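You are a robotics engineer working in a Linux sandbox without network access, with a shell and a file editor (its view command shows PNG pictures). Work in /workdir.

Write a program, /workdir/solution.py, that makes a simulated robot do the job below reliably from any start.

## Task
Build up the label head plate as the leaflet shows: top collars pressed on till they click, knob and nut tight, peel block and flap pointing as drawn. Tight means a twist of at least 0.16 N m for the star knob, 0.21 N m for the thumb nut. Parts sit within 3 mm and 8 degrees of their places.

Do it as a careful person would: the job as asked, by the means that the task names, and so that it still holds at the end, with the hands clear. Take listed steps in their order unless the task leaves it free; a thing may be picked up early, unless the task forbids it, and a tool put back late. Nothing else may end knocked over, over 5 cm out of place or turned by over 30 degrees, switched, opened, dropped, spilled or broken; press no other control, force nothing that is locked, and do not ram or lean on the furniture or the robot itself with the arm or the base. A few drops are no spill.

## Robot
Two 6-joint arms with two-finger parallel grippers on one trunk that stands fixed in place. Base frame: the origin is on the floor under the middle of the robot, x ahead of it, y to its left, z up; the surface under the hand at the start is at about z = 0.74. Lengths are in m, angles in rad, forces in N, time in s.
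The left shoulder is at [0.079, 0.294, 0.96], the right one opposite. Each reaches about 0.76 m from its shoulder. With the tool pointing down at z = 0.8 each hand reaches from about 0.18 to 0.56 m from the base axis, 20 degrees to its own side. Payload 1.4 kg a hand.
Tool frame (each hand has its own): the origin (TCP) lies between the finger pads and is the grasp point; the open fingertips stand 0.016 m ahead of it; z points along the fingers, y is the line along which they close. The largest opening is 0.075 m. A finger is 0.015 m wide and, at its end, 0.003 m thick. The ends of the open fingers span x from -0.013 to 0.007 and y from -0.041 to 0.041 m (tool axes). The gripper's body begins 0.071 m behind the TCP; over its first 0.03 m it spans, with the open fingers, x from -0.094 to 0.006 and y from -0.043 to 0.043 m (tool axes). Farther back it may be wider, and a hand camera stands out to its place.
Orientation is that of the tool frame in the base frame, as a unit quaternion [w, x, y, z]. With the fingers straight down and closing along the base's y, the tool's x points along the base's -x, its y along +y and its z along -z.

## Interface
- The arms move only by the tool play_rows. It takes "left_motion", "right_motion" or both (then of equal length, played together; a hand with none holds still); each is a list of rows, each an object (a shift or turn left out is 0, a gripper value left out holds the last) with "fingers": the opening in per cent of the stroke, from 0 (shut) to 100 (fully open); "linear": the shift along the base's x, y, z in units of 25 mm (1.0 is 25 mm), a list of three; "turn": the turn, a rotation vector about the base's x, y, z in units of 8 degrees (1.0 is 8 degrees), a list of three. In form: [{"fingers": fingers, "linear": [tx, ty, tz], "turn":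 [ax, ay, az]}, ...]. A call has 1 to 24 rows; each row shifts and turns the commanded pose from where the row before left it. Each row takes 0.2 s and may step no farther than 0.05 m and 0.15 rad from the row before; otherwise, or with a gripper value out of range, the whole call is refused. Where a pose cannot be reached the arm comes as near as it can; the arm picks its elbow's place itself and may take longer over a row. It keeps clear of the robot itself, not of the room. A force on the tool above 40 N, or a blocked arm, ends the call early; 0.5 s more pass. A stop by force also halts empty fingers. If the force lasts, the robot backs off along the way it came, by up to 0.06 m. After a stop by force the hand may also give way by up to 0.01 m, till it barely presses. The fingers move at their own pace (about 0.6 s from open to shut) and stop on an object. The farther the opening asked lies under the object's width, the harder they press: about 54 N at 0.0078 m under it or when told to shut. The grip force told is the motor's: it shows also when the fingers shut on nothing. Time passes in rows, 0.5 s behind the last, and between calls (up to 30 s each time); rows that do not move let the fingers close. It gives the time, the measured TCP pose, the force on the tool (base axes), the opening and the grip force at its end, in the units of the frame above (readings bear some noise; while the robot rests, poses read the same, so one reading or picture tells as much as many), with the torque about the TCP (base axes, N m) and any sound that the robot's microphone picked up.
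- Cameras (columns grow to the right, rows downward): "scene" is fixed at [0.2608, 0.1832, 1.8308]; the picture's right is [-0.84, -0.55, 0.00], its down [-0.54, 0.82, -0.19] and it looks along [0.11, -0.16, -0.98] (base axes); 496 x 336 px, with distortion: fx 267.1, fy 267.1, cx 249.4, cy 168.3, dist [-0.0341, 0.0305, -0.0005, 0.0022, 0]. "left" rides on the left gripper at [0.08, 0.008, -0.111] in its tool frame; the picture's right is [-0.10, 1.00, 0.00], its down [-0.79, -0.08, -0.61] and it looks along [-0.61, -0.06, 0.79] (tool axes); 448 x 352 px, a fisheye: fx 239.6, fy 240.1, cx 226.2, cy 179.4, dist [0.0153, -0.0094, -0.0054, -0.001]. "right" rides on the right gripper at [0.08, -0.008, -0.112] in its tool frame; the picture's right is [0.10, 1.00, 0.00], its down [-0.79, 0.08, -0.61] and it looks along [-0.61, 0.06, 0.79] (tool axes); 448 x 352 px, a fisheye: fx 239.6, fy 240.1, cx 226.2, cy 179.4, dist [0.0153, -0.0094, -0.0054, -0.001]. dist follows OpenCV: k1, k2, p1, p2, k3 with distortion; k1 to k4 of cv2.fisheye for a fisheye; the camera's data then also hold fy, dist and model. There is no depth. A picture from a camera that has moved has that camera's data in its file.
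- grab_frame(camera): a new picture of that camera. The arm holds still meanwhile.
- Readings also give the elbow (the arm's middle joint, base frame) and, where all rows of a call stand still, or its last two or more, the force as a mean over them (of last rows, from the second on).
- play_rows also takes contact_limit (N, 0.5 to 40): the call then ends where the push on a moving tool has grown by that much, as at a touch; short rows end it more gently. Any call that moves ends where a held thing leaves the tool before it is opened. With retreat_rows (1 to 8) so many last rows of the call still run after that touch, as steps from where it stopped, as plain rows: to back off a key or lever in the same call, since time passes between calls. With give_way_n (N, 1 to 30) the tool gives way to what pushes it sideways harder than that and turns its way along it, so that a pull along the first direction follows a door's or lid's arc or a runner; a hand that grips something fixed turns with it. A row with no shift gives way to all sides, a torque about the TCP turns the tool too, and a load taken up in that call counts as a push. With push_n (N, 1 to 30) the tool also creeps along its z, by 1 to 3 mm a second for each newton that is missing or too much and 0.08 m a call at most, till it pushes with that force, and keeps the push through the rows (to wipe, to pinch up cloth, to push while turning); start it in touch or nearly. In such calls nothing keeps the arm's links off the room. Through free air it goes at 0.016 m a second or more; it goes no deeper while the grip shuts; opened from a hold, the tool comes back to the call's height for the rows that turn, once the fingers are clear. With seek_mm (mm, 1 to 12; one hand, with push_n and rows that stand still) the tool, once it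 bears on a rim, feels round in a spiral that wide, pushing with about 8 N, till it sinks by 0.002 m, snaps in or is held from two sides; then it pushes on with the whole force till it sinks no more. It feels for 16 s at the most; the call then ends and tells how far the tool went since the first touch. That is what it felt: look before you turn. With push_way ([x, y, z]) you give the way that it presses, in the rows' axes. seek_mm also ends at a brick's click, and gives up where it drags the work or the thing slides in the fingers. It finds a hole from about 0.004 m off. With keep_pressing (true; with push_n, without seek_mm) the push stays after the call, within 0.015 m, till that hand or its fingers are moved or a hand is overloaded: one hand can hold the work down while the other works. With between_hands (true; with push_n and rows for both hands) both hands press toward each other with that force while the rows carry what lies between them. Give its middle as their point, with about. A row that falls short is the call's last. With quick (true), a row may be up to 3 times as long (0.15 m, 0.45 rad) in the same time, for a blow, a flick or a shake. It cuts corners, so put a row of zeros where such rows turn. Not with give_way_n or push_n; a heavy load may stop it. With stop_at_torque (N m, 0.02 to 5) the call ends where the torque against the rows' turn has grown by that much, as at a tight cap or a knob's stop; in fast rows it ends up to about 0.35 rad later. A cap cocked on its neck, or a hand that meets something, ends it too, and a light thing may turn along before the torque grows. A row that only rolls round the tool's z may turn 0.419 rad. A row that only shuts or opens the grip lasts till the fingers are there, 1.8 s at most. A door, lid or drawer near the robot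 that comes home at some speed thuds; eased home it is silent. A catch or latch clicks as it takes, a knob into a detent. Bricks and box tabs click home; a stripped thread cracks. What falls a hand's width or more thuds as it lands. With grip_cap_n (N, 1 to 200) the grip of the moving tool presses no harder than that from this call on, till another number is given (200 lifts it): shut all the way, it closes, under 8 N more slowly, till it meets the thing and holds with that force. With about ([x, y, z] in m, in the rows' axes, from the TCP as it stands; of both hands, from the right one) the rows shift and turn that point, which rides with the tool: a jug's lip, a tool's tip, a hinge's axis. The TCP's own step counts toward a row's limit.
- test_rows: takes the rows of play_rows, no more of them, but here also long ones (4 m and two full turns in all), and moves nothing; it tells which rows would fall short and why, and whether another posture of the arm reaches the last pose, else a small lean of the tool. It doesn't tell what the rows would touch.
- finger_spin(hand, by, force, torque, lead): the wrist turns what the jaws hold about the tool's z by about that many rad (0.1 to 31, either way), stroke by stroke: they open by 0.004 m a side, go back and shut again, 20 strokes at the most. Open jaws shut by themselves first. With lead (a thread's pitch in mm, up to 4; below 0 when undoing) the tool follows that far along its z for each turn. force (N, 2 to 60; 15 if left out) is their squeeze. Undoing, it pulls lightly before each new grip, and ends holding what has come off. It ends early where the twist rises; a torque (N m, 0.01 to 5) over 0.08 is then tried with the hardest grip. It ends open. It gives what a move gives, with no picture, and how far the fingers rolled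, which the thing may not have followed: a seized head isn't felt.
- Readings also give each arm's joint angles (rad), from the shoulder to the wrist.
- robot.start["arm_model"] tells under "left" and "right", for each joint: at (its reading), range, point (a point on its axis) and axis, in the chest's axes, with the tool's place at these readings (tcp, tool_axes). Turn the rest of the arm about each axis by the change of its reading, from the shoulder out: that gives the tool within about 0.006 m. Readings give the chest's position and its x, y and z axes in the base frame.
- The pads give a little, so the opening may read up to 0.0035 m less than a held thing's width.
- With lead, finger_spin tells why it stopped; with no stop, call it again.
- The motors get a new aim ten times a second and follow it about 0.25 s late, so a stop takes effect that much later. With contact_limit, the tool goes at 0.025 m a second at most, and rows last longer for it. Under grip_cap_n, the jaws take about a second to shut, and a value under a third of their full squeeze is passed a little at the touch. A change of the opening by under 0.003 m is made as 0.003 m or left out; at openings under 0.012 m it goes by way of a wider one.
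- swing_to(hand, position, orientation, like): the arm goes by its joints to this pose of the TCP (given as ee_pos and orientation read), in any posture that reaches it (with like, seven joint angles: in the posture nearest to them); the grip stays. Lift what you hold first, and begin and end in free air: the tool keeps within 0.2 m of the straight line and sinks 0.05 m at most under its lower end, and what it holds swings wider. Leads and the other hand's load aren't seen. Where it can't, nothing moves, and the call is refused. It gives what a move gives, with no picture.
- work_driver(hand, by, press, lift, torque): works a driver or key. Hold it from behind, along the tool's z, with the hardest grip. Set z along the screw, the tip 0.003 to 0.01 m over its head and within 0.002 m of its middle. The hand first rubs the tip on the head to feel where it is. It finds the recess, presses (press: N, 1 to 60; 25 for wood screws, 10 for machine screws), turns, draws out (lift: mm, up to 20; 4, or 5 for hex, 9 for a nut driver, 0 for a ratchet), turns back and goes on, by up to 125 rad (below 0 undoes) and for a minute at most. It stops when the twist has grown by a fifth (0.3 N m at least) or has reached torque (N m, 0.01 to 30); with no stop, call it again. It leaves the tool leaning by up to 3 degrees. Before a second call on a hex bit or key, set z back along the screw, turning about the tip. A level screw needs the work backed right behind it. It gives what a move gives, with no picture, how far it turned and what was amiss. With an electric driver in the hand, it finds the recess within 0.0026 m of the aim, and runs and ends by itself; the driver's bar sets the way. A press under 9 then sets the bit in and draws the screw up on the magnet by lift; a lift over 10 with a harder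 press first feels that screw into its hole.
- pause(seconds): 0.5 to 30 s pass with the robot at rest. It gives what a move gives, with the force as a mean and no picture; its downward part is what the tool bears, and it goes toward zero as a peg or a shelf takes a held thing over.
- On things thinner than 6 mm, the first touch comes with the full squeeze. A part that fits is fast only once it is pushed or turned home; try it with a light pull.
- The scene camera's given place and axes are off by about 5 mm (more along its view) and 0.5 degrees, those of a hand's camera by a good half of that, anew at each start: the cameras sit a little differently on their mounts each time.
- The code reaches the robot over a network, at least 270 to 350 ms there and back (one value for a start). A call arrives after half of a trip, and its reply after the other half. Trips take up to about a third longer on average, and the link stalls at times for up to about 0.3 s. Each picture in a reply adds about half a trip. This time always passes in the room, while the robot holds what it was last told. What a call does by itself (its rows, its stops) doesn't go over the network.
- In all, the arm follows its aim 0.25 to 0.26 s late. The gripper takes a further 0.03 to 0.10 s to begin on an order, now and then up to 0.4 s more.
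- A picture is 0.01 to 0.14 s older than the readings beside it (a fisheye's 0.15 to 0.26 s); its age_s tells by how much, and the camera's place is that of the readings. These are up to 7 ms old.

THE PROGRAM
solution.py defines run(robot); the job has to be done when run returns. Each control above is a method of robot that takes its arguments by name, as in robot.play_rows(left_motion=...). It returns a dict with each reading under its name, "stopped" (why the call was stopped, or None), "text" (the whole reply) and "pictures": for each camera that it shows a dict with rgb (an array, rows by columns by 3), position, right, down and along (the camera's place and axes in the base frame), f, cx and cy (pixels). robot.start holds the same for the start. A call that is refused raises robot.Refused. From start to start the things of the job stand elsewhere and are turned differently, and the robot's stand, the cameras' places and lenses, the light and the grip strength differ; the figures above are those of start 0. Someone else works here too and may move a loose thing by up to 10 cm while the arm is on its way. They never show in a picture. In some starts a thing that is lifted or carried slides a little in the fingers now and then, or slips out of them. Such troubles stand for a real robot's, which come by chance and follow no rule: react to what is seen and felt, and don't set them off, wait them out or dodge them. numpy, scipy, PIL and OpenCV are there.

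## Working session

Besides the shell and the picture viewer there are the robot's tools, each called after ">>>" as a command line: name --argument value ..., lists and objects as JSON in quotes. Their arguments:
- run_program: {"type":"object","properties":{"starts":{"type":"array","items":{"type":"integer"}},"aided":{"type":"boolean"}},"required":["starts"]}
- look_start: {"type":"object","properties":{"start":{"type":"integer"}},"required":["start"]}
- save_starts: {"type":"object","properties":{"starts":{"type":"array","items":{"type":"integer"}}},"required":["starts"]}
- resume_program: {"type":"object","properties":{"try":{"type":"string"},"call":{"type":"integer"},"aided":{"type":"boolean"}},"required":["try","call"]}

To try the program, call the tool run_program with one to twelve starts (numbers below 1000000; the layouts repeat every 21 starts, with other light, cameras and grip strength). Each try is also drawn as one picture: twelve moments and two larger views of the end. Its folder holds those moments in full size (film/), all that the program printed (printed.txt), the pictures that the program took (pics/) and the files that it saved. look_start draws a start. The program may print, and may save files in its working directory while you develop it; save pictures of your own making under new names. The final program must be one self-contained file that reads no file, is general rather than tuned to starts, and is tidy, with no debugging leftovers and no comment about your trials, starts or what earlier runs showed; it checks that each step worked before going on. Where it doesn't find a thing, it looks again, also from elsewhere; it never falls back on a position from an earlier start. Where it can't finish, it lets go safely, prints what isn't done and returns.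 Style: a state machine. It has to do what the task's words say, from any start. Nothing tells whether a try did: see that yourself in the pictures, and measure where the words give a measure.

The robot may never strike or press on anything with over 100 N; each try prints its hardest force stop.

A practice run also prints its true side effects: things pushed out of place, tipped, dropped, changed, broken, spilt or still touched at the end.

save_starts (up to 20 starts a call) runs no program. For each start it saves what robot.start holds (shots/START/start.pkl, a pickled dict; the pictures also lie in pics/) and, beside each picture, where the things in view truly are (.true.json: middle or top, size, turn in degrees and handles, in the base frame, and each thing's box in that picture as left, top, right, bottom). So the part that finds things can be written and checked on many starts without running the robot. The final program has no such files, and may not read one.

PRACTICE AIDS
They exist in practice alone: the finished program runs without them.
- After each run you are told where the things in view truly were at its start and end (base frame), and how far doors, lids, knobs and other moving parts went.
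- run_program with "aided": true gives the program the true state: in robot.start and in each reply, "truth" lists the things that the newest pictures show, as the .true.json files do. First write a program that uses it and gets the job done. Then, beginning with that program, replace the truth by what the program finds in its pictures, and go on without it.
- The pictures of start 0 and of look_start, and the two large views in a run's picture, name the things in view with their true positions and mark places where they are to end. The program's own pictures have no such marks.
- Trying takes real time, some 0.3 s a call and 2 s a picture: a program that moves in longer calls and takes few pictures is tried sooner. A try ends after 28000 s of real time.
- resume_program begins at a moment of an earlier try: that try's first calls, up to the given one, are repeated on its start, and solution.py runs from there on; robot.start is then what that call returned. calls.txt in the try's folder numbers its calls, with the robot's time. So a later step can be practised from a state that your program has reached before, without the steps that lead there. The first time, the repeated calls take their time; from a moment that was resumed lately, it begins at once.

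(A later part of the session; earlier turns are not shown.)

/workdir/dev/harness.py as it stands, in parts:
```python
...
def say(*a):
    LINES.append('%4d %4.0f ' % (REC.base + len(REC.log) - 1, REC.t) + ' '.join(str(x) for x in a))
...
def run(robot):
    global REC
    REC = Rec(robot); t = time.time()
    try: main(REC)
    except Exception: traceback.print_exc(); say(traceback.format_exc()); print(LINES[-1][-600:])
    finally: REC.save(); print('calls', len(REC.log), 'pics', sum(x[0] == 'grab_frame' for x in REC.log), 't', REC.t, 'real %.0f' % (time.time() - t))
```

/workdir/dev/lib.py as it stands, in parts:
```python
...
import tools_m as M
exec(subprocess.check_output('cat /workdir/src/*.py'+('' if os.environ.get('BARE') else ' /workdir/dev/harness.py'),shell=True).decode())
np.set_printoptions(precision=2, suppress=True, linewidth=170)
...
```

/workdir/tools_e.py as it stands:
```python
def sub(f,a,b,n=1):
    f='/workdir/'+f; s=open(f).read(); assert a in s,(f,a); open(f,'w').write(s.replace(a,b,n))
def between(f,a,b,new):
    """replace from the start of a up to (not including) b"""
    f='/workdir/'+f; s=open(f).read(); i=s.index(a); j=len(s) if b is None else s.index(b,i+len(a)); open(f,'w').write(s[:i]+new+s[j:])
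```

>>> run_program --starts '[0,3,4,7,1,8]' --aided true

```text
start 0: the program ran to its end; ended at 779 s after 351 calls; force stops 0; side effects: rp cap2 is still touched; picture: runs/026_start0/film.png
truly, at the start (base frame, m): label head plate middle [0.523, 0.032, 0.774], turned -94.0 degrees; flat collar middle [0.472, 0.449, 0.75], turned -114.0 degrees; guide roller middle [0.534, 0.421, 0.757], turned -114.0 degrees; flat collar middle [0.445, 0.388, 0.75], turned -114.0 degrees; guide roller middle [0.507, 0.36, 0.757], turned -114.0 degrees; flat collar middle [0.418, 0.328, 0.75], turned -114.0 degrees; guide roller middle [0.48, 0.3, 0.757], turned -114.0 degrees; drive roller middle [0.523, -0.222, 0.761], turned -99.0 degrees; clamp disc middle [0.513, -0.287, 0.748], turned -99.0 degrees; peel block middle [0.585, -0.268, 0.753], turned -99.0 degrees; wipe-down flap middle [0.651, -0.269, 0.757], turned -99.0 degrees; clip-on collar middle [0.596, 0.392, 0.753], turned -24.0 degrees; clip-on collar middle [0.569, 0.332, 0.753], turned -24.0 degrees; clip-on collar middle [0.542, 0.272, 0.753], turned -24.0 degrees; star knob middle [0.503, -0.348, 0.753], turned -9.0 degrees; thumb nut middle [0.632, -0.373, 0.752], turned -9.0 degrees
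truly, at the end (base frame, m): label head plate middle [0.35, 0.027, 0.774], turned -86.0 degrees; flat collar middle [0.388, 0.147, 0.761], turned -161.0 degrees; guide roller middle [0.394, 0.052, 0.78], turned -166.0 degrees; flat collar middle [0.302, 0.101, 0.761], turned -173.0 degrees; guide roller middle [0.387, 0.147, 0.78], turned -152.0 degrees; flat collar middle [0.394, 0.052, 0.761], turned -161.0 degrees; guide roller middle [0.302, 0.101, 0.78], turned -159.0 degrees; drive roller middle [0.523, -0.222, 0.761], turned -99.0 degrees; clamp disc middle [0.513, -0.287, 0.748], turned -99.0 degrees; peel block middle [0.585, -0.268, 0.753], turned -99.0 degrees; wipe-down flap middle [0.651, -0.269, 0.757], turned -99.0 degrees; clip-on collar middle [0.596, 0.392, 0.753], turned -24.0 degrees; clip-on collar middle [0.569, 0.332, 0.753], turned -24.0 degrees; clip-on collar middle [0.387, 0.148, 0.803], turned -90.0 degrees; star knob middle [0.503, -0.348, 0.753], turned -9.0 degrees; thumb nut middle [0.632, -0.373, 0.752], turned -9.0 degrees
Traceback (most recent call last):
  File "solution.py", line 2037, in run
    try: main(REC)
         ~~~~^^^^^
  File "solution.py", line 2033, in main
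    else: Job(r).run()
          ~~~~~~~~~~^^
  File "solution.py", line 1645, in run
    state = getattr(self, state.name.lower())()
  File "solution.py", line 2023, in g
    r = f(job)
  File "solution.py", line 1815, in press
    if hold.press():
       ~~~~~~~~~~^^
  File "solution.py", line 1968, in g
    r = f(self, *a, **k); after(self, r, *a, **k); return r
                          ~~~~~^^^^^^^^^^^^^^^^^^
  File "solution.py", line 1992, in <lambda>
    wrapm(Hold, n, lambda h, r, *a, n=n, **k: say(' ', n, '' if r is None else np.round(r, 2), rel(h), frc(h)))
                                                                               ~~~~~~~~^^^^^^
numpy._core._exceptions._UFuncOutputCastingError: Cannot cast ufunc 'multiply' output from dtype('float64') to dtype('bool') with casting rule 'same_kind'
nc(a, 'round', decimals=decimals, out=out)
    return _wrapit(obj, method, *args, **kwds)
    result = getattr(arr, method)(*args, **kwds)
numpy._core._exceptions._UFuncOutputCastingError: Cannot cast ufunc 'multiply' output from dtype('float64') to dtype('bool') with casting rule 'same_kind'

calls 352 pics 164 t 778.4 real 519

start 3: the program ran to its end; ended at 751 s after 367 calls; force stops 0; side effects: rp cap0 is still touched; picture: runs/026_start3/film.png
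truly, at the start (base frame, m): label head plate middle [0.388, -0.161, 0.774], turned -6.0 degrees; flat collar middle [0.457, 0.153, 0.75], turned -80.0 degrees; guide roller middle [0.524, 0.165, 0.757], turned -80.0 degrees; flat collar middle [0.468, 0.088, 0.75], turned -80.0 degrees; guide roller middle [0.535, 0.1, 0.757], turned -80.0 degrees; flat collar middle [0.479, 0.023, 0.75], turned -80.0 degrees; guide roller middle [0.546, 0.035, 0.757], turned -80.0 degrees; drive roller middle [0.309, -0.345, 0.761], turned -90.0 degrees; clamp disc middle [0.308, -0.411, 0.748], turned -90.0 degrees; peel block middle [0.377, -0.381, 0.753], turned -90.0 degrees; wipe-down flap middle [0.443, -0.373, 0.757], turned -90.0 degrees; clip-on collar middle [0.591, 0.176, 0.753], turned 10.0 degrees; clip-on collar middle [0.602, 0.111, 0.753], turned 10.0 degrees; clip-on collar middle [0.613, 0.046, 0.753], turned 10.0 degrees; star knob middle [0.308, -0.473, 0.753], turned 0.0 degrees; thumb nut middle [0.44, -0.478, 0.752], turned 0.0 degrees
truly, at the end (base frame, m): label head plate middle [0.372, -0.041, 0.774], turned -62.0 degrees; flat collar middle [0.356, 0.084, 0.761], turned -107.0 degrees; guide roller middle [0.356, 0.084, 0.78], turned -96.0 degrees; flat collar middle [0.298, 0.007, 0.761], turned -119.0 degrees; guide roller middle [0.298, 0.007, 0.78], turned -133.0 degrees; flat collar middle [0.402, 0.0, 0.761], turned -87.0 degrees; guide roller middle [0.402, 0.0, 0.78], turned -124.0 degrees; drive roller middle [0.309, -0.345, 0.761], turned -90.0 degrees; clamp disc middle [0.308, -0.411, 0.748], turned -90.0 degrees; peel block middle [0.377, -0.381, 0.753], turned -90.0 degrees; wipe-down flap middle [0.443, -0.373, 0.757], turned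 -90.0 degrees; clip-on collar middle [0.356, 0.085, 0.803], turned -9.0 degrees; clip-on collar middle [0.61, 0.119, 0.753], turned 13.0 degrees; clip-on collar middle [0.625, 0.054, 0.753], turned 13.0 degrees; star knob middle [0.308, -0.473, 0.753], turned 0.0 degrees; thumb nut middle [0.44, -0.478, 0.752], turned 0.0 degrees
Traceback (most recent call last):
  File "solution.py", line 2037, in run
    try: main(REC)
         ~~~~^^^^^
  File "solution.py", line 2033, in main
    else: Job(r).run()
          ~~~~~~~~~~^^
  File "solution.py", line 1645, in run
    state = getattr(self, state.name.lower())()
  File "solution.py", line 2023, in g
    r = f(job)
  File "solution.py", line 1815, in press
    if hold.press():
       ~~~~~~~~~~^^
  File "solution.py", line 1968, in g
    r = f(self, *a, **k); after(self, r, *a, **k); return r
                          ~~~~~^^^^^^^^^^^^^^^^^^
  File "solution.py", line 1992, in <lambda>
    wrapm(Hold, n, lambda h, r, *a, n=n, **k: say(' ', n, '' if r is None else np.round(r, 2), rel(h), frc(h)))
                                                                               ~~~~~~~~^^^^^^
numpy._core._exceptions._UFuncOutputCastingError: Cannot cast ufunc 'multiply' output from dtype('float64') to dtype('bool') with casting rule 'same_kind'
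nc(a, 'round', decimals=decimals, out=out)
    return _wrapit(obj, method, *args, **kwds)
    result = getattr(arr, method)(*args, **kwds)
numpy._core._exceptions._UFuncOutputCastingError: Cannot cast ufunc 'multiply' output from dtype('float64') to dtype('bool') with casting rule 'same_kind'

calls 368 pics 184 t 750.7 real 525

start 4: the program ran to its end; ended at 737 s after 360 calls; force stops 0; side effects: rp cap2 is still touched; picture: runs/026_start4/film.png
truly, at the start (base frame, m): label head plate middle [0.386, -0.171, 0.774], turned -169.0 degrees; flat collar middle [0.386, 0.15, 0.75], turned -95.0 degrees; guide roller middle [0.454, 0.144, 0.757], turned -95.0 degrees; flat collar middle [0.38, 0.084, 0.75], turned -95.0 degrees; guide roller middle [0.448, 0.078, 0.757], turned -95.0 degrees; flat collar middle [0.374, 0.018, 0.75], turned -95.0 degrees; guide roller middle [0.442, 0.012, 0.757], turned -95.0 degrees; drive roller middle [0.378, -0.38, 0.761], turned -79.0 degrees; clamp disc middle [0.39, -0.445, 0.748], turned -79.0 degrees; peel block middle [0.451, -0.402, 0.753], turned -79.0 degrees; wipe-down flap middle [0.514, -0.38, 0.757], turned -79.0 degrees; clip-on collar middle [0.522, 0.138, 0.753], turned -5.0 degrees; clip-on collar middle [0.516, 0.072, 0.753], turned -5.0 degrees; clip-on collar middle [0.51, 0.006, 0.753], turned -5.0 degrees; star knob middle [0.402, -0.506, 0.753], turned 11.0 degrees; thumb nut middle [0.532, -0.484, 0.752], turned 11.0 degrees
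truly, at the end (base frame, m): label head plate middle [0.398, -0.172, 0.774], turned -171.0 degrees; flat collar middle [0.427, -0.214, 0.761], turned -135.0 degrees; guide roller middle [0.427, -0.214, 0.78], turned -132.0 degrees; flat collar middle [0.469, -0.119, 0.761], turned -126.0 degrees; guide roller middle [0.469, -0.119, 0.78], turned -117.0 degrees; flat collar middle [0.522, -0.2, 0.761], turned -146.0 degrees; guide roller middle [0.522, -0.2, 0.78], turned -116.0 degrees; drive roller middle [0.378, -0.38, 0.761], turned -79.0 degrees; clamp disc middle [0.39, -0.445, 0.748], turned -79.0 degrees; peel block middle [0.451, -0.402, 0.753], turned -79.0 degrees; wipe-down flap middle [0.514, -0.38, 0.757], turned -79.0 degrees; clip-on collar middle [0.524, 0.137, 0.753], turned -5.0 degrees; clip-on collar middle [0.518, 0.071, 0.753], turned -5.0 degrees; clip-on collar middle [0.522, -0.2, 0.803], turned -60.0 degrees; thumb nut middle [0.532, -0.484, 0.752], turned 11.0 degrees; leaflet middle [0.747, -0.242, 0.873], turned -88.0 degrees
Traceback (most recent call last):
  File "solution.py", line 2037, in run
    try: main(REC)
         ~~~~^^^^^
  File "solution.py", line 2033, in main
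    else: Job(r).run()
          ~~~~~~~~~~^^
  File "solution.py", line 1645, in run
    state = getattr(self, state.name.lower())()
  File "solution.py", line 2023, in g
    r = f(job)
  File "solution.py", line 1815, in press
    if hold.press():
       ~~~~~~~~~~^^
  File "solution.py", line 1968, in g
    r = f(self, *a, **k); after(self, r, *a, **k); return r
                          ~~~~~^^^^^^^^^^^^^^^^^^
  File "solution.py", line 1992, in <lambda>
    wrapm(Hold, n, lambda h, r, *a, n=n, **k: say(' ', n, '' if r is None else np.round(r, 2), rel(h), frc(h)))
                                                                               ~~~~~~~~^^^^^^
numpy._core._exceptions._UFuncOutputCastingError: Cannot cast ufunc 'multiply' output from dtype('float64') to dtype('bool') with casting rule 'same_kind'
nc(a, 'round', decimals=decimals, out=out)
    return _wrapit(obj, method, *args, **kwds)
    result = getattr(arr, method)(*args, **kwds)
numpy._core._exceptions._UFuncOutputCastingError: Cannot cast ufunc 'multiply' output from dtype('float64') to dtype('bool') with casting rule 'same_kind'

calls 361 pics 194 t 737.2 real 536

start 7: the program ran to its end; ended at 833 s after 405 calls; force stops 0; side effects: rp cap1 is still touched; picture: runs/026_start7/film.png
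truly, at the start (base frame, m): label head plate middle [0.354, -0.184, 0.774], turned 156.0 degrees; flat collar middle [0.477, 0.241, 0.75], turned -105.0 degrees; guide roller middle [0.543, 0.224, 0.757], turned -105.0 degrees; flat collar middle [0.46, 0.177, 0.75], turned -105.0 degrees; guide roller middle [0.526, 0.16, 0.757], turned -105.0 degrees; flat collar middle [0.444, 0.113, 0.75], turned -105.0 degrees; guide roller middle [0.509, 0.096, 0.757], turned -105.0 degrees; drive roller middle [0.372, -0.441, 0.761], turned -97.0 degrees; clamp disc middle [0.363, -0.507, 0.748], turned -97.0 degrees; peel block middle [0.435, -0.485, 0.753], turned -97.0 degrees; wipe-down flap middle [0.501, -0.484, 0.757], turned -97.0 degrees; clip-on collar middle [0.608, 0.207, 0.753], turned -15.0 degrees; clip-on collar middle [0.592, 0.143, 0.753], turned -15.0 degrees; clip-on collar middle [0.575, 0.079, 0.753], turned -15.0 degrees; star knob middle [0.356, -0.568, 0.753], turned -7.0 degrees; thumb nut middle [0.486, -0.589, 0.752], turned -7.0 degrees
truly, at the end (base frame, m): label head plate middle [0.362, -0.102, 0.774], turned -103.0 degrees; flat collar middle [0.339, -0.016, 0.761], turned -147.0 degrees; guide roller middle [0.434, 0.002, 0.78], turned -140.0 degrees; flat collar middle [0.434, 0.002, 0.761], turned -127.0 degrees; guide roller middle [0.339, -0.016, 0.78], turned -93.0 degrees; flat collar middle [0.412, -0.091, 0.761], turned -97.0 degrees; guide roller middle [0.412, -0.091, 0.78], turned -133.0 degrees; drive roller middle [0.372, -0.441, 0.761], turned -97.0 degrees; clamp disc middle [0.363, -0.507, 0.748], turned -97.0 degrees; peel block middle [0.435, -0.485, 0.753], turned -97.0 degrees; wipe-down flap middle [0.501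, -0.484, 0.757], turned -97.0 degrees; clip-on collar middle [0.609, 0.207, 0.753], turned -15.0 degrees; clip-on collar middle [0.434, 0.003, 0.803], turned -39.0 degrees; clip-on collar middle [0.575, 0.079, 0.753], turned -15.0 degrees; star knob middle [0.356, -0.568, 0.753], turned -7.0 degrees; thumb nut middle [0.486, -0.589, 0.752], turned -7.0 degrees
Traceback (most recent call last):
  File "solution.py", line 2037, in run
    try: main(REC)
         ~~~~^^^^^
  File "solution.py", line 2033, in main
    else: Job(r).run()
          ~~~~~~~~~~^^
  File "solution.py", line 1645, in run
    state = getattr(self, state.name.lower())()
  File "solution.py", line 2023, in g
    r = f(job)
  File "solution.py", line 1815, in press
    if hold.press():
       ~~~~~~~~~~^^
  File "solution.py", line 1968, in g
    r = f(self, *a, **k); after(self, r, *a, **k); return r
                          ~~~~~^^^^^^^^^^^^^^^^^^
  File "solution.py", line 1992, in <lambda>
    wrapm(Hold, n, lambda h, r, *a, n=n, **k: say(' ', n, '' if r is None else np.round(r, 2), rel(h), frc(h)))
                                                                               ~~~~~~~~^^^^^^
numpy._core._exceptions._UFuncOutputCastingError: Cannot cast ufunc 'multiply' output from dtype('float64') to dtype('bool') with casting rule 'same_kind'
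nc(a, 'round', decimals=decimals, out=out)
    return _wrapit(obj, method, *args, **kwds)
    result = getattr(arr, method)(*args, **kwds)
numpy._core._exceptions._UFuncOutputCastingError: Cannot cast ufunc 'multiply' output from dtype('float64') to dtype('bool') with casting rule 'same_kind'

calls 406 pics 200 t 833.1 real 617

start 1: the program ran to its end; ended at 1135 s after 496 calls; force stops 0; side effects: none; picture: runs/026_start1/film.png
truly, at the start (base frame, m): label head plate middle [0.549, 0.026, 0.774], turned -98.0 degrees; flat collar middle [0.393, 0.42, 0.75], turned -102.0 degrees; guide roller middle [0.46, 0.406, 0.757], turned -102.0 degrees; flat collar middle [0.38, 0.356, 0.75], turned -102.0 degrees; guide roller middle [0.446, 0.342, 0.757], turned -102.0 degrees; flat collar middle [0.366, 0.291, 0.75], turned -102.0 degrees; guide roller middle [0.432, 0.277, 0.757], turned -102.0 degrees; drive roller middle [0.43, -0.219, 0.761], turned -101.0 degrees; clamp disc middle [0.417, -0.283, 0.748], turned -101.0 degrees; peel block middle [0.49, -0.266, 0.753], turned -101.0 degrees; wipe-down flap middle [0.556, -0.27, 0.757], turned -101.0 degrees; clip-on collar middle [0.526, 0.392, 0.753], turned -12.0 degrees; clip-on collar middle [0.513, 0.327, 0.753], turned -12.0 degrees; clip-on collar middle [0.499, 0.263, 0.753], turned -12.0 degrees; star knob middle [0.405, -0.344, 0.753], turned -11.0 degrees; thumb nut middle [0.534, -0.373, 0.752], turned -11.0 degrees
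truly, at the end (base frame, m): label head plate middle [0.392, 0.028, 0.774], turned -102.0 degrees; flat collar middle [0.462, 0.133, 0.761], turned -145.0 degrees; guide roller middle [0.367, 0.113, 0.78], turned -158.0 degrees; flat collar middle [0.367, 0.113, 0.761], turned -152.0 degrees; guide roller middle [0.461, 0.134, 0.78], turned -134.0 degrees; flat collar middle [0.441, 0.039, 0.761], turned -77.0 degrees; guide roller middle [0.441, 0.039, 0.78], turned -178.0 degrees; drive roller middle [0.43, -0.219, 0.761], turned -101.0 degrees; clamp disc middle [0.417, -0.283, 0.748], turned -101.0 degrees; peel block middle [0.49, -0.266, 0.753], turned -101.0 degrees; wipe-down flap middle [0.556, -0.27, 0.757], turned -101.0 degrees; clip-on collar middle [0.526, 0.392, 0.753], turned -12.0 degrees; clip-on collar middle [0.258, 0.004, 0.749], turned -66.0 degrees; clip-on collar middle [0.499, 0.263, 0.753], turned -12.0 degrees; star knob middle [0.405, -0.344, 0.753], turned -11.0 degrees; thumb nut middle [0.534, -0.373, 0.752], turned -11.0 degrees
 487 1108 GIVE_UP clip-on collar 0 
 487 1108 SET_DOWN clip-on collar 0 
not done: clip-on collar, clip-on collar, clip-on collar, drive roller, clamp disc, star knob, peel block, thumb nut, flap
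calls 497 pics 227 t 1134.4 real 978

start 8: the program ran to its end; ended at 809 s after 379 calls; force stops 0; side effects: rp cap1 is still touched; picture: runs/026_start8/film.png
truly, at the start (base frame, m): label head plate middle [0.547, -0.031, 0.774], turned 86.0 degrees; flat collar middle [0.478, 0.32, 0.75], turned -86.0 degrees; guide roller middle [0.546, 0.324, 0.757], turned -86.0 degrees; flat collar middle [0.482, 0.254, 0.75], turned -86.0 degrees; guide roller middle [0.55, 0.258, 0.757], turned -86.0 degrees; flat collar middle [0.486, 0.188, 0.75], turned -86.0 degrees; guide roller middle [0.554, 0.192, 0.757], turned -86.0 degrees; drive roller middle [0.436, -0.297, 0.761], turned -97.0 degrees; clamp disc middle [0.428, -0.362, 0.748], turned -97.0 degrees; peel block middle [0.499, -0.34, 0.753], turned -97.0 degrees; wipe-down flap middle [0.566, -0.338, 0.757], turned -97.0 degrees; clip-on collar middle [0.614, 0.328, 0.753], turned 4.0 degrees; clip-on collar middle [0.618, 0.262, 0.753], turned 4.0 degrees; clip-on collar middle [0.622, 0.197, 0.753], turned 4.0 degrees; star knob middle [0.421, -0.424, 0.753], turned -7.0 degrees; thumb nut middle [0.552, -0.443, 0.752], turned -7.0 degrees
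truly, at the end (base frame, m): label head plate middle [0.334, -0.017, 0.774], turned 90.0 degrees; flat collar middle [0.376, -0.095, 0.761], turned -156.0 degrees; guide roller middle [0.288, -0.135, 0.78], turned -150.0 degrees; flat collar middle [0.288, -0.134, 0.761], turned -136.0 degrees; guide roller middle [0.376, -0.095, 0.78], turned -130.0 degrees; flat collar middle [0.288, -0.039, 0.761], turned 175.0 degrees; guide roller middle [0.288, -0.039, 0.78], turned -110.0 degrees; drive roller middle [0.436, -0.297, 0.761], turned -97.0 degrees; clamp disc middle [0.428, -0.362, 0.748], turned -97.0 degrees; peel block middle [0.499, -0.34, 0.753], turned -97.0 degrees; wipe-down flap middle [0.566, -0.338, 0.757], turned -97.0 degrees; clip-on collar middle [0.614, 0.328, 0.753], turned 4.0 degrees; clip-on collar middle [0.289, -0.135, 0.803], turned -57.0 degrees; clip-on collar middle [0.622, 0.197, 0.753], turned 4.0 degrees; star knob middle [0.421, -0.424, 0.753], turned -7.0 degrees; thumb nut middle [0.552, -0.443, 0.752], turned -7.0 degrees
Traceback (most recent call last):
  File "solution.py", line 2037, in run
    try: main(REC)
         ~~~~^^^^^
  File "solution.py", line 2033, in main
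    else: Job(r).run()
          ~~~~~~~~~~^^
  File "solution.py", line 1645, in run
    state = getattr(self, state.name.lower())()
  File "solution.py", line 2023, in g
    r = f(job)
  File "solution.py", line 1815, in press
    if hold.press():
       ~~~~~~~~~~^^
  File "solution.py", line 1968, in g
    r = f(self, *a, **k); after(self, r, *a, **k); return r
                          ~~~~~^^^^^^^^^^^^^^^^^^
  File "solution.py", line 1992, in <lambda>
    wrapm(Hold, n, lambda h, r, *a, n=n, **k: say(' ', n, '' if r is None else np.round(r, 2), rel(h), frc(h)))
                                                                               ~~~~~~~~^^^^^^
numpy._core._exceptions._UFuncOutputCastingError: Cannot cast ufunc 'multiply' output from dtype('float64') to dtype('bool') with casting rule 'same_kind'
nc(a, 'round', decimals=decimals, out=out)
    return _wrapit(obj, method, *args, **kwds)
    result = getattr(arr, method)(*args, **kwds)
numpy._core._exceptions._UFuncOutputCastingError: Cannot cast ufunc 'multiply' output from dtype('float64') to dtype('bool') with casting rule 'same_kind'

calls 380 pics 180 t 808.8 real 549
```

```bash
cd /workdir; python - <<'EOF'
from tools_e import *
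sub('dev/harness.py',"'' if r is None else np.round(r, 2)","'' if r is None else round(float(r), 2)")
sub('dev/harness.py',"traceback.print_exc(); say(traceback.format_exc()); print(LINES[-1][-600:])","say(traceback.format_exc()); print('CRASH', LINES[-1][-200:])")
EOF
sed -n '/PICK clip/,$p' runs/026_start1/trace.txt | cut -c1-210 | grep -v touches | head -70; grep -h drag runs/026*/trace.txt
```

```text
 311  694 PICK clip-on collar 1 left tilt0 swing-0 [505.5 326.2 744. ]
 313  701   see l plate T n35 q0.97 s0.5 err[-7.5 -2.9  0.2] yaw0.2 lean0/0
 313  701   stock clar clar clar drer clsc stob peck thut flap
 315  706   see l plate N n23 q0.96 s0.4 err[-7.5 -2.8  0.2] yaw0.2 lean0/0 | clip- T n124 q0.57 s1.5 c0.1 err[-8.  -1.9  0.5] yaw-0.0 lean0/0
 317  709   see l plate N n14 q0.93 s0.1 err[-7.5 -2.8  0.2] yaw0.2 lean0/0 | clip- T n122 q0.66 s0.8 c0.1 err[-8.  -1.8  0.5] yaw-0.0 lean0/0
 319  713   close True gap20.3 [ 0.1 -0.   9.2]
 321  716   see l plate N n30 q1.00 s0.5 err[-7.5 -2.8  0.2] yaw0.2 lean0/0 | clip- T n76 q0.51 s1.0 c0.0 err[-7.7 -2.8  1.2] yaw0.0 lean1/1
 321  716 CARRY clip-on collar 1 
 323  721   see l plate T n87(129) q1.00 s1.8 err[-7.5 -2.9  0.2] yaw0.2 lean0/0 | clip- T n77 q0.52 s0.9 c0.1 err[-7.4 -3.9  0.5] yaw0.0 lean0/0
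 323  721 INSERT clip-on collar 1 
 325  724   see l plate T n83(121) q1.00 s0.4 err[-7.5 -2.9  0.2] yaw0.2 lean0/0 | clip- T n77 q0.52 s0.7 c0.1 err[-7.9 -3.8  0.1] yaw0.0 lean0/0
 327  728   see l plate T n82(119) q1.00 s1.2 err[-7.5 -2.9  0.2] yaw0.2 lean0/0 | clip- T n76 q0.46 s0.4 c0.1/n84 q0.62 s1.8 c0.1 err[-7.8 -3.1  4.1] yaw0.0 lean9/0
 327  728   hover  at[-1.1 -0.2 62.7] lean9.4 yaw-3.5 gap20.3 F[0.1 0.9 0.9] M0.00
 329  737   wriggle  at[ 0.8  0.2 49.3] lean0.4 yaw-0.4 gap20.3 F[1.5 0.5 6.6] M-0.01
 329  737 SEAT clip-on collar 1 
 331  744   wriggle  at[ 0.8  0.3 48.8] lean0.1 yaw-0.5 gap20.3 F[ 2.9 -1.2  8.2] M0.02
 332  744   see l plate T n88(109) q1.00 s1.8 err[-7.5 -2.9  0.1] yaw0.2 lean0/0 | clip- T n82 q0.55 s0.4 c0.1 err[-8.9 -2.5  3.5] yaw-0.0 lean0/9
 334  752   wriggle  at[ 0.3 -0.1 48.2] lean0.4 yaw-0.4 gap20.3 F[-2.8  1.2 13.6] M0.00
 335  752   see l plate T n87(108) q1.00 s2.2 err[-7.5 -2.9  0.1] yaw0.2 lean0/0 | clip- T n83 q0.58 s0.2 c0.1 err[-9.  -2.3  2.5] yaw-0.0 lean0/9
 337  756   see l plate T n87(114) q0.47 s2.0/n88(111) q1.00 s4.3 err[-8.5 -1.5  0.1] yaw-0.1 lean0/0 | clip- T n81 q0.62 s0.4 c0.1 err[-9.7 -1.1  4.1] yaw0.0 lean1/8
 337  756 INSERT clip-on collar 2 
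 339  759   see l plate T n100(123) q1.00 s1.8 err[-8.4 -1.7  0.2] yaw-0.1 lean0/0 | clip- T n82 q0.66 s0.5 c0.1 err[-9.1 -2.2  3.5] yaw0.0 lean0/8
 341  762   see l plate T n100(117) q1.00 s2.3 err[-8.3 -1.7  0.2] yaw-0.1 lean0/0 | clip- T n81 q0.67 s0.4 c0.1 err[-9.4 -1.   3.8] yaw-0.0 lean0/9
 341  762   hover  at[-0.1 -1.3 62.4] lean0.3 yaw-0.4 gap20.3 F[ 0.7 -0.7  0.2] M0.00
 343  771   wriggle  at[-0.1  1.2 48.8] lean0.3 yaw-0.1 gap20.3 F[ 2.6 -1.8  6.3] M-0.01
 343  771 SEAT clip-on collar 2 
 345  778   wriggle  at[ 0.2  1.  48. ] lean0.5 yaw-0.1 gap20.3 F[ 2.6 -2.2  7.3] M-0.01
 346  778   see l plate T n84(103) q0.99 s2.2 err[-8.  -1.8  0.1] yaw-0.1 lean0/0 | clip- T n81 q0.60 s0.2 c0.1 err[-9.2 -1.5  2.5] yaw0.0 lean0/8
 348  786   wriggle  at[ 0.2 -0.  47.6] lean0.1 yaw-0.2 gap20.3 F[ 1.1 -1.4 12.8] M-0.01
 349  786   see l plate T n85(102) q0.99 s2.3 err[-7.9 -1.8  0.1] yaw-0.1 lean0/0 | clip- T n82 q0.56 s0.1 c0.1 err[-9.  -1.4  2.8] yaw-0.0 lean0/8
 351  790   see l plate T n98(121) q0.97 s3.2 err[-8.7 -1.9  0.1] yaw0.9 lean0/0 | clip- T n81 q0.57 s0.5 c0.1 err[-10.3  -1.    4. ] yaw0.0 lean1/9
 351  790 INSERT clip-on collar 3 
 354  794   see l plate T n95(117) q0.96 s2.7 err[-8.5 -1.9  0.1] yaw0.9 lean0/0 | clip- T n82 q0.62 s0.3 c0.1 err[-9.7 -0.8  3.6] yaw0.0 lean0/8
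 356  798   see l plate T n90(110) q0.98 s1.8 err[-8.5 -1.9  0.1] yaw0.9 lean0/0 | clip- T n82 q0.60 s0.3 c0.1 err[-10.   -0.1   3.9] yaw-0.0 lean0/8
 356  798   hover  at[-0.5 -0.9 58.5] lean0.2 yaw-0.1 gap20.3 F[ 1.5 -1.2  0.5] M-0.01
 358  806   wriggle  at[ 1.4  2.2 47.8] lean0.6 yaw0.1 gap20.3 F[ 3.  -1.6  5.7] M-0.04
 358  806 SEAT clip-on collar 3 
 360  814   wriggle  at[ 1.1  2.5 47.3] lean0.8 yaw0.1 gap20.3 F[ 3.3 -2.4  8.3] M0.00
 361  814   see l plate T n81(99) q0.99 s2.9 err[-8.1 -2.1  0.1] yaw0.8 lean0/0 | clip- T n82 q0.60 s0.1 c0.1 err[-9.3 -1.4  3.1] yaw-0.0 lean1/7
 363  821   wriggle  at[ 0.9  0.7 47.3] lean0.6 yaw0.2 gap20.3 F[ 0.8 -0.3 13.7] M0.05
 365  821   see l plate T n82(98) q0.99 s2.7 err[-8.  -2.1  0.1] yaw0.8 lean0/0 | clip- T n82 q0.61 s0.1 c0.1 err[-9.1 -1.5  2.5] yaw0.0 lean1/7
 367  826   see l plate T n94(118) q0.98 s2.7 err[-7.8 -2.2  0.1] yaw0.8 lean0/0 | clip- T n83 q0.59 s0.3 c0.1 err[-9.6 -0.7  4.3] yaw-0.0 lean0/8
 367  826 INSERT clip-on collar 4 
 370  829   see l plate T n89(111) q0.98 s1.9 err[-7.7 -2.2  0.1] yaw0.8 lean0/0 | clip- T n83 q0.61 s0.2 c0.1 err[-9.2 -0.2  4.1] yaw0.0 lean0/8
 372  833   see l plate T n91(110) q1.00 s1.1 err[-7.7 -2.3  0.1] yaw0.8 lean0/0 | clip- T n83 q0.60 s0.3 c0.1 err[-9.8 -1.5  3.2] yaw-0.0 lean0/8
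 372  833   hover  at[ 0.3  0.5 60.8] lean0.3 yaw-0.2 gap20.3 F[-3.7  0.7 -0.1] M0.02
 374  842   wriggle  at[ 1.   1.7 47.6] lean0.4 yaw0.0 gap20.3 F[ 3.1 -0.3  5.5] M0.01
 374  842 SEAT clip-on collar 4 
 376  849   wriggle  at[ 0.8  1.7 47.1] lean0.7 yaw-0.0 gap20.3 F[-3.   1.1  6.9] M0.00
 378  849   see l plate T n83(100) q0.99 s2.5 err[-7.4 -2.4  0.1] yaw0.8 lean0/0 | clip- T n83 q0.60 s0.2 c0.1 err[-8.9 -1.6  2.9] yaw-0.0 lean0/7
 380  857   wriggle  at[ 0.8  0.5 47.4] lean0.2 yaw0.1 gap20.3 F[-2.5  1.8 12. ] M-0.01
 381  857   see l plate T n83(100) q0.99 s2.8 err[-7.3 -2.4  0.1] yaw0.8 lean0/0 | clip- T n83 q0.57 s0.1 c0.1 err[-8.9 -1.8  2.7] yaw-0.0 lean0/8
 383  862   see l plate T n93(115) q0.98 s2.9 err[-8.2 -1.4  0.1] yaw0.8 lean0/0 | clip- T n83 q0.58 s0.2 c0.1 err[-9.1 -1.5  3.6] yaw0.0 lean0/7
 383  862 INSERT clip-on collar 5 
 385  865   see l plate T n87(112) q1.00 s1.3 err[-8.2 -1.5  0.1] yaw0.8 lean0/0 | clip- T n83 q0.60 s0.1 c0.1 err[-10.   -0.9   3.7] yaw-0.0 lean0/8
 387  868   see l plate T n86(108) q1.00 s1.4 err[-8.1 -1.5  0.1] yaw0.8 lean0/0 | clip- T n83 q0.59 s0.1 c0.1 err[-9.8 -0.6  3.7] yaw-0.0 lean0/8
 387  868   hover  at[-0.8  0.8 61.3] lean0.2 yaw-0.0 gap20.3 F[-3.8  1.5  0.2] M0.01
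 389  876   wriggle  at[ 1.1  1.8 47.7] lean0.5 yaw0.0 gap20.3 F[ 4.3 -0.6  7.1] M0.02
 389  876 SEAT clip-on collar 5 
 391  884   wriggle  at[ 1.4  2.  47.4] lean0.6 yaw0.0 gap20.3 F[ 2.3 -1.1  8. ] M0.03
 392  884   see l plate T n81(100) q0.99 s3.0 err[-8.  -1.6  0.1] yaw0.8 lean0/0 | clip- T n83 q0.58 s0.1 c0.1 err[-9.3 -1.2  3.2] yaw0.0 lean0/8
 394  891   wriggle  at[ 0.7  0.8 47.4] lean0.7 yaw0.0 gap20.3 F[-2.8  1.7 12.7] M0.04
 395  891   see l plate T n81(99) q0.99 s2.7 err[-7.9 -1.6  0.1] yaw0.8 lean0/0 | clip- T n83 q0.60 s0.1 c0.1 err[-9.1 -1.   2.8] yaw0.0 lean1/7
 397  896   see l plate T n93(115) q0.99 s2.6 err[-7.8 -1.7  0.1] yaw0.8 lean0/0 | clip- T n83 q0.54 s0.2 c0.0 err[-9.7 -1.3  4.3] yaw-0.0 lean0/8
 397  896 INSERT clip-on collar 6 
 400  899   see l plate T n94(114) q1.00 s1.7 err[-7.7 -1.7  0.1] yaw0.8 lean0/0 | clip- T n83 q0.55 s0.1 c0.1 err[-9.5 -0.7  3.3] yaw0.0 lean0/8
 402  902   see l plate T n89(108) q0.99 s0.7 err[-7.7 -1.7  0.1] yaw0.8 lean0/0 | clip- T n83 q0.59 s0.1 c0.1 err[-9.3 -0.7  3.1] yaw0.0 lean0/8
 402  902   hover  at[ 0.2  0.  58.7] lean0.2 yaw-0.1 gap20.3 F[ 1.8 -1.2  0.3] M0.01
 404  911   wriggle  at[ 0.4  1.6 47.9] lean0.8 yaw-0.1 gap20.3 F[ 0.7 -0.5  4.7] M0.02
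 404  911 SEAT clip-on collar 6 
  99  242   drag left [ -4. -44.  15.] [-180.    0.    0.] [529.3  30.4 755.3] -94 -> [353.9  35.1 754.9] -85
 121  289   drag right [-22.  46.  30.] [ -7.8 -29.    0. ] [360.9  40.3 754.9] -84 -> [356.5  25.  755. ] -86
 103  250   drag right [ -4. -44.  15.] [-180.    0.    0.] [541.6  22.6 755.3] -98 -> [367.4  35.2 755.2] -97
 101  244   drag right [-118.   46.   30.] [ 31.1 115.9   0. ] [ 374.3 -166.1  755.2] -6 -> [373.8 -95.7 755. ] -31
 118  274   drag right [ -4. -44.  15.] [-77.9  45.    0. ] [ 376.5 -100.9  755.2] -31 -> [310.1 -61.3 755.2] -43
 138  315   drag left [-118.   46.   30.] [86.9 23.3  0. ] [315.5 -65.3 755.1] -44 -> [359.6 -41.8 755. ] -61
 108  255   drag right [-78. -42.  30.] [29.  -7.8  0. ] [ 388.4 -166.1  755.4] -168 -> [ 404.1 -172.4  755.1] -171
 102  250   drag right [-118.   46.   30.] [129.9  75.    0. ] [ 345.8 -188.1  755.2] 157 -> [ 435.6 -162.2  755. ] -177
 117  278   drag right [ -4. -44.  15.] [-23.3 -86.9   0. ] [ 436.1 -162.6  755. ] -177 -> [ 424.3 -247.5  755.3] -170
 150  333   drag right [-118.   46.   30.] [-165.   285.8    0. ] [ 425.8 -242.3  755.2] -170 -> [ 292.5 -105.   754.9] -102
 170  367   drag right [-22.  46.  30.] [58.  15.5  0. ] [ 294.5 -111.6  755. ] -102 -> [343.  -99.1 754.9] -107
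 190  397   drag right [ -4. -44.  15.] [ 15. -26.   0.] [343.8 -96.5 754.8] -106 -> [ 357.2 -115.5  755.2] -103
  95  240   drag right [-22.  46.  30.] [-240.    0.    0.] [545.  -30.  755.2] 86 -> [313.1 -40.  755. ] 67
 122  290   drag left [-22.  46.  30.] [-15.5 -58.    0. ] [324.1 -40.8 755.1] 65 -> [305.3 -92.7 754.9] 72
 140  333   drag right [-78. -42.  30.] [45.  77.9  0. ] [307.1 -90.  755. ] 72 -> [337.3 -32.5 755.5] 89
 156  360   drag right [-78. -42.  30.] [-15.  26.   0.] [339.1 -34.5 755.6] 90 -> [324.7 -13.1 755.3] 90
```

```bash
cd /workdir; for s in 0 3 4 7 8 1; do echo == $s; grep -E 'PICK|wriggle|sits|STOPP|SEARCH|LOST|heard' runs/026_start$s/trace.txt | awk '/PICK/{printf "\n%s %s %s %s %s:",$4,$6,$7,$8,$9} /wriggle/{match($0,/at\[[^]]*\]/); printf " %s",substr($0,RSTART+2,RLENGTH-2)} /sits/{match($0,/ z[-0-9.]+/); printf " S:%s %s %s",substr($4,1,1),$6,substr($0,RSTART,RLENGTH)} /STOPP|SEARCH|LOST|heard/{printf " %s",$3}' | cut -c1-200; echo; done
```

```text
== 0
 STOPPED
flat 1 left tilt0 swing-0: [-0.  -0.  44.9] S:T q0.86  z0.4
flat 1 left tilt0 swing-0: [-0.3 -0.1 44.5] S:T q0.93  z0.7
flat 1 left tilt0 swing0: [-0.  -0.1 46.5] S:T q0.85  z1.2
guide 1 left tilt0 swing-0: [-1.  -1.9 52.2] [-0.7  1.5 42.5] S:T q0.79  z0.2
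guide 1 left tilt0 swing0: [ 0.4  0.6 45. ] S:T q0.75  z1.1
guide 1 left tilt8 swing0: [ 1.   1.4 44.7] S:T q0.64  z1.3
clip-on 1 left tilt0 swing-45:
clip-on 2 left tilt0 swing45: [-0.5  1.  39.5] heard

== 3

flat 1 left tilt0 swing15: [-1.   0.1 44.6] S:T q0.68  z1.0
flat 1 left tilt0 swing15: [-0.6 -0.4 46.4] S:T q0.75  z1.3
flat 1 left tilt8 swing0: [-0.5  0.4 45.3] S:T q0.80  z0.2
guide 1 left tilt0 swing45:
guide 2 left tilt0 swing0: [ 1.1  0.2 47.6] S:T q0.60  z0.6
guide 1 left tilt16 swing30: [ 1.1  0.4 44.9] S:T q0.51  z-0.9
guide 1 left tilt22 swing30: [ 1.3  1.  46.1] S:T q0.68  z-0.4
clip-on 1 left tilt16 swing0: [-1.  -0.4 40. ] heard

== 4

flat 1 right tilt8 swing15: [-0.7  0.3 46.4] S:T q0.93  z0.8
flat 1 right tilt8 swing-0: [-0.5  0.2 44.7] S:T q0.93  z0.5
flat 1 right tilt22 swing-0: [ 0.6  0.4 45.4] S:T q0.95  z0.5
guide 1 right tilt8 swing-0: [-0.6  0.  45.3] S:T q0.77  z0.9
guide 1 right tilt22 swing-0: [-0.5 -0.8 46.5] S:T q0.70  z0.7
guide 1 right tilt33 swing-0: [-0.1  0.  45.8] S:T q0.80  z-0.1
clip-on 1 right tilt22 swing-0:
clip-on 2 right tilt22 swing30: [ 0.5  0.2 38.7] heard

== 7
 STOPPED
flat 1 left tilt8 swing0: [-0.7 -0.3 43.6] S:T q0.89  z0.7
flat 1 left tilt0 swing-0: [-0.5 -0.7 45.2] S:T q0.74  z1.6
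flat 1 left tilt16 swing-30: [ 0.2  0.3 44.8] S:T q0.85  z1.5
guide 1 left tilt8 swing0:
guide 2 left tilt8 swing-0: [ 0.2  0.8 45.2] S:T q0.72  z1.3
guide 1 left tilt0 swing-45: [-0.1 -1.6 50.5] [ 0.6  1.8 41.6] [1.3 2.6 8.2] S:T q0.91  z-2.0
guide 1 left tilt16 swing0: [-0.1  1.5 44.3] S:T q0.65  z1.1
clip-on 1 left tilt22 swing-0: [-1.1 -0.3 40.1] heard

== 8

flat 1 left tilt16 swing0: [-0.7 -0.5 44.8] S:T q0.93  z0.5
flat 1 left tilt16 swing15: [-0.2 -0.8 45.2] S:T q0.91  z0.6
flat 1 left tilt0 swing60: [-0.5 -0.6 44.4] S:T q0.88  z1.4
guide 1 left tilt16 swing0: [-1.6 -1.  44.6] S:T q0.75  z0.8
guide 1 left tilt16 swing-0: [-1.2 -0.8 45.1] S:T q0.66  z0.0
guide 1 left tilt16 swing-15: [-0.7  0.  45.4] S:T q0.72  z0.2
clip-on 1 left tilt28 swing0: [-0.1 -1.2 39.3] heard

== 1

flat 1 left tilt0 swing0: [-0.  -0.4 44.3] S:T q0.78  z0.7
flat 1 left tilt0 swing-0: [ 0.7 -0.7 45.3] S:T q0.80  z1.4
flat 1 left tilt0 swing-60: [ 0.5 -0.2 42.6] S:T q0.78  z1.4
guide 1 left tilt0 swing-0: [ 0.7  1.3 49.9] [ 0.5  0.9 44. ] [ 0.6  1.6 20.5] [0.6 1.7 9.6] S:T q0.74  z0.1
guide 1 left tilt0 swing0: [ 0.2  0.3 46.4] [ 0.3  1.3 11.1] S:T q0.79  z0.6
guide 1 left tilt0 swing45: [ 1.4  0.9 46.9] [1.8 1.6 9.9] S:T q0.65  z2.1
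clip-on 1 left tilt0 swing-0: [ 0.8  0.2 49.3] [ 0.8  0.3 48.8] [ 0.3 -0.1 48.2] [-0.1  1.2 48.8] [ 0.2  1.  48. ] [ 0.2 -0.  47.6] [ 1.4  2.2 47.8] [ 1.1  2.5 47.3] [ 0.9  0.7 47.3] [ 1.   1.7 47.6] 
```

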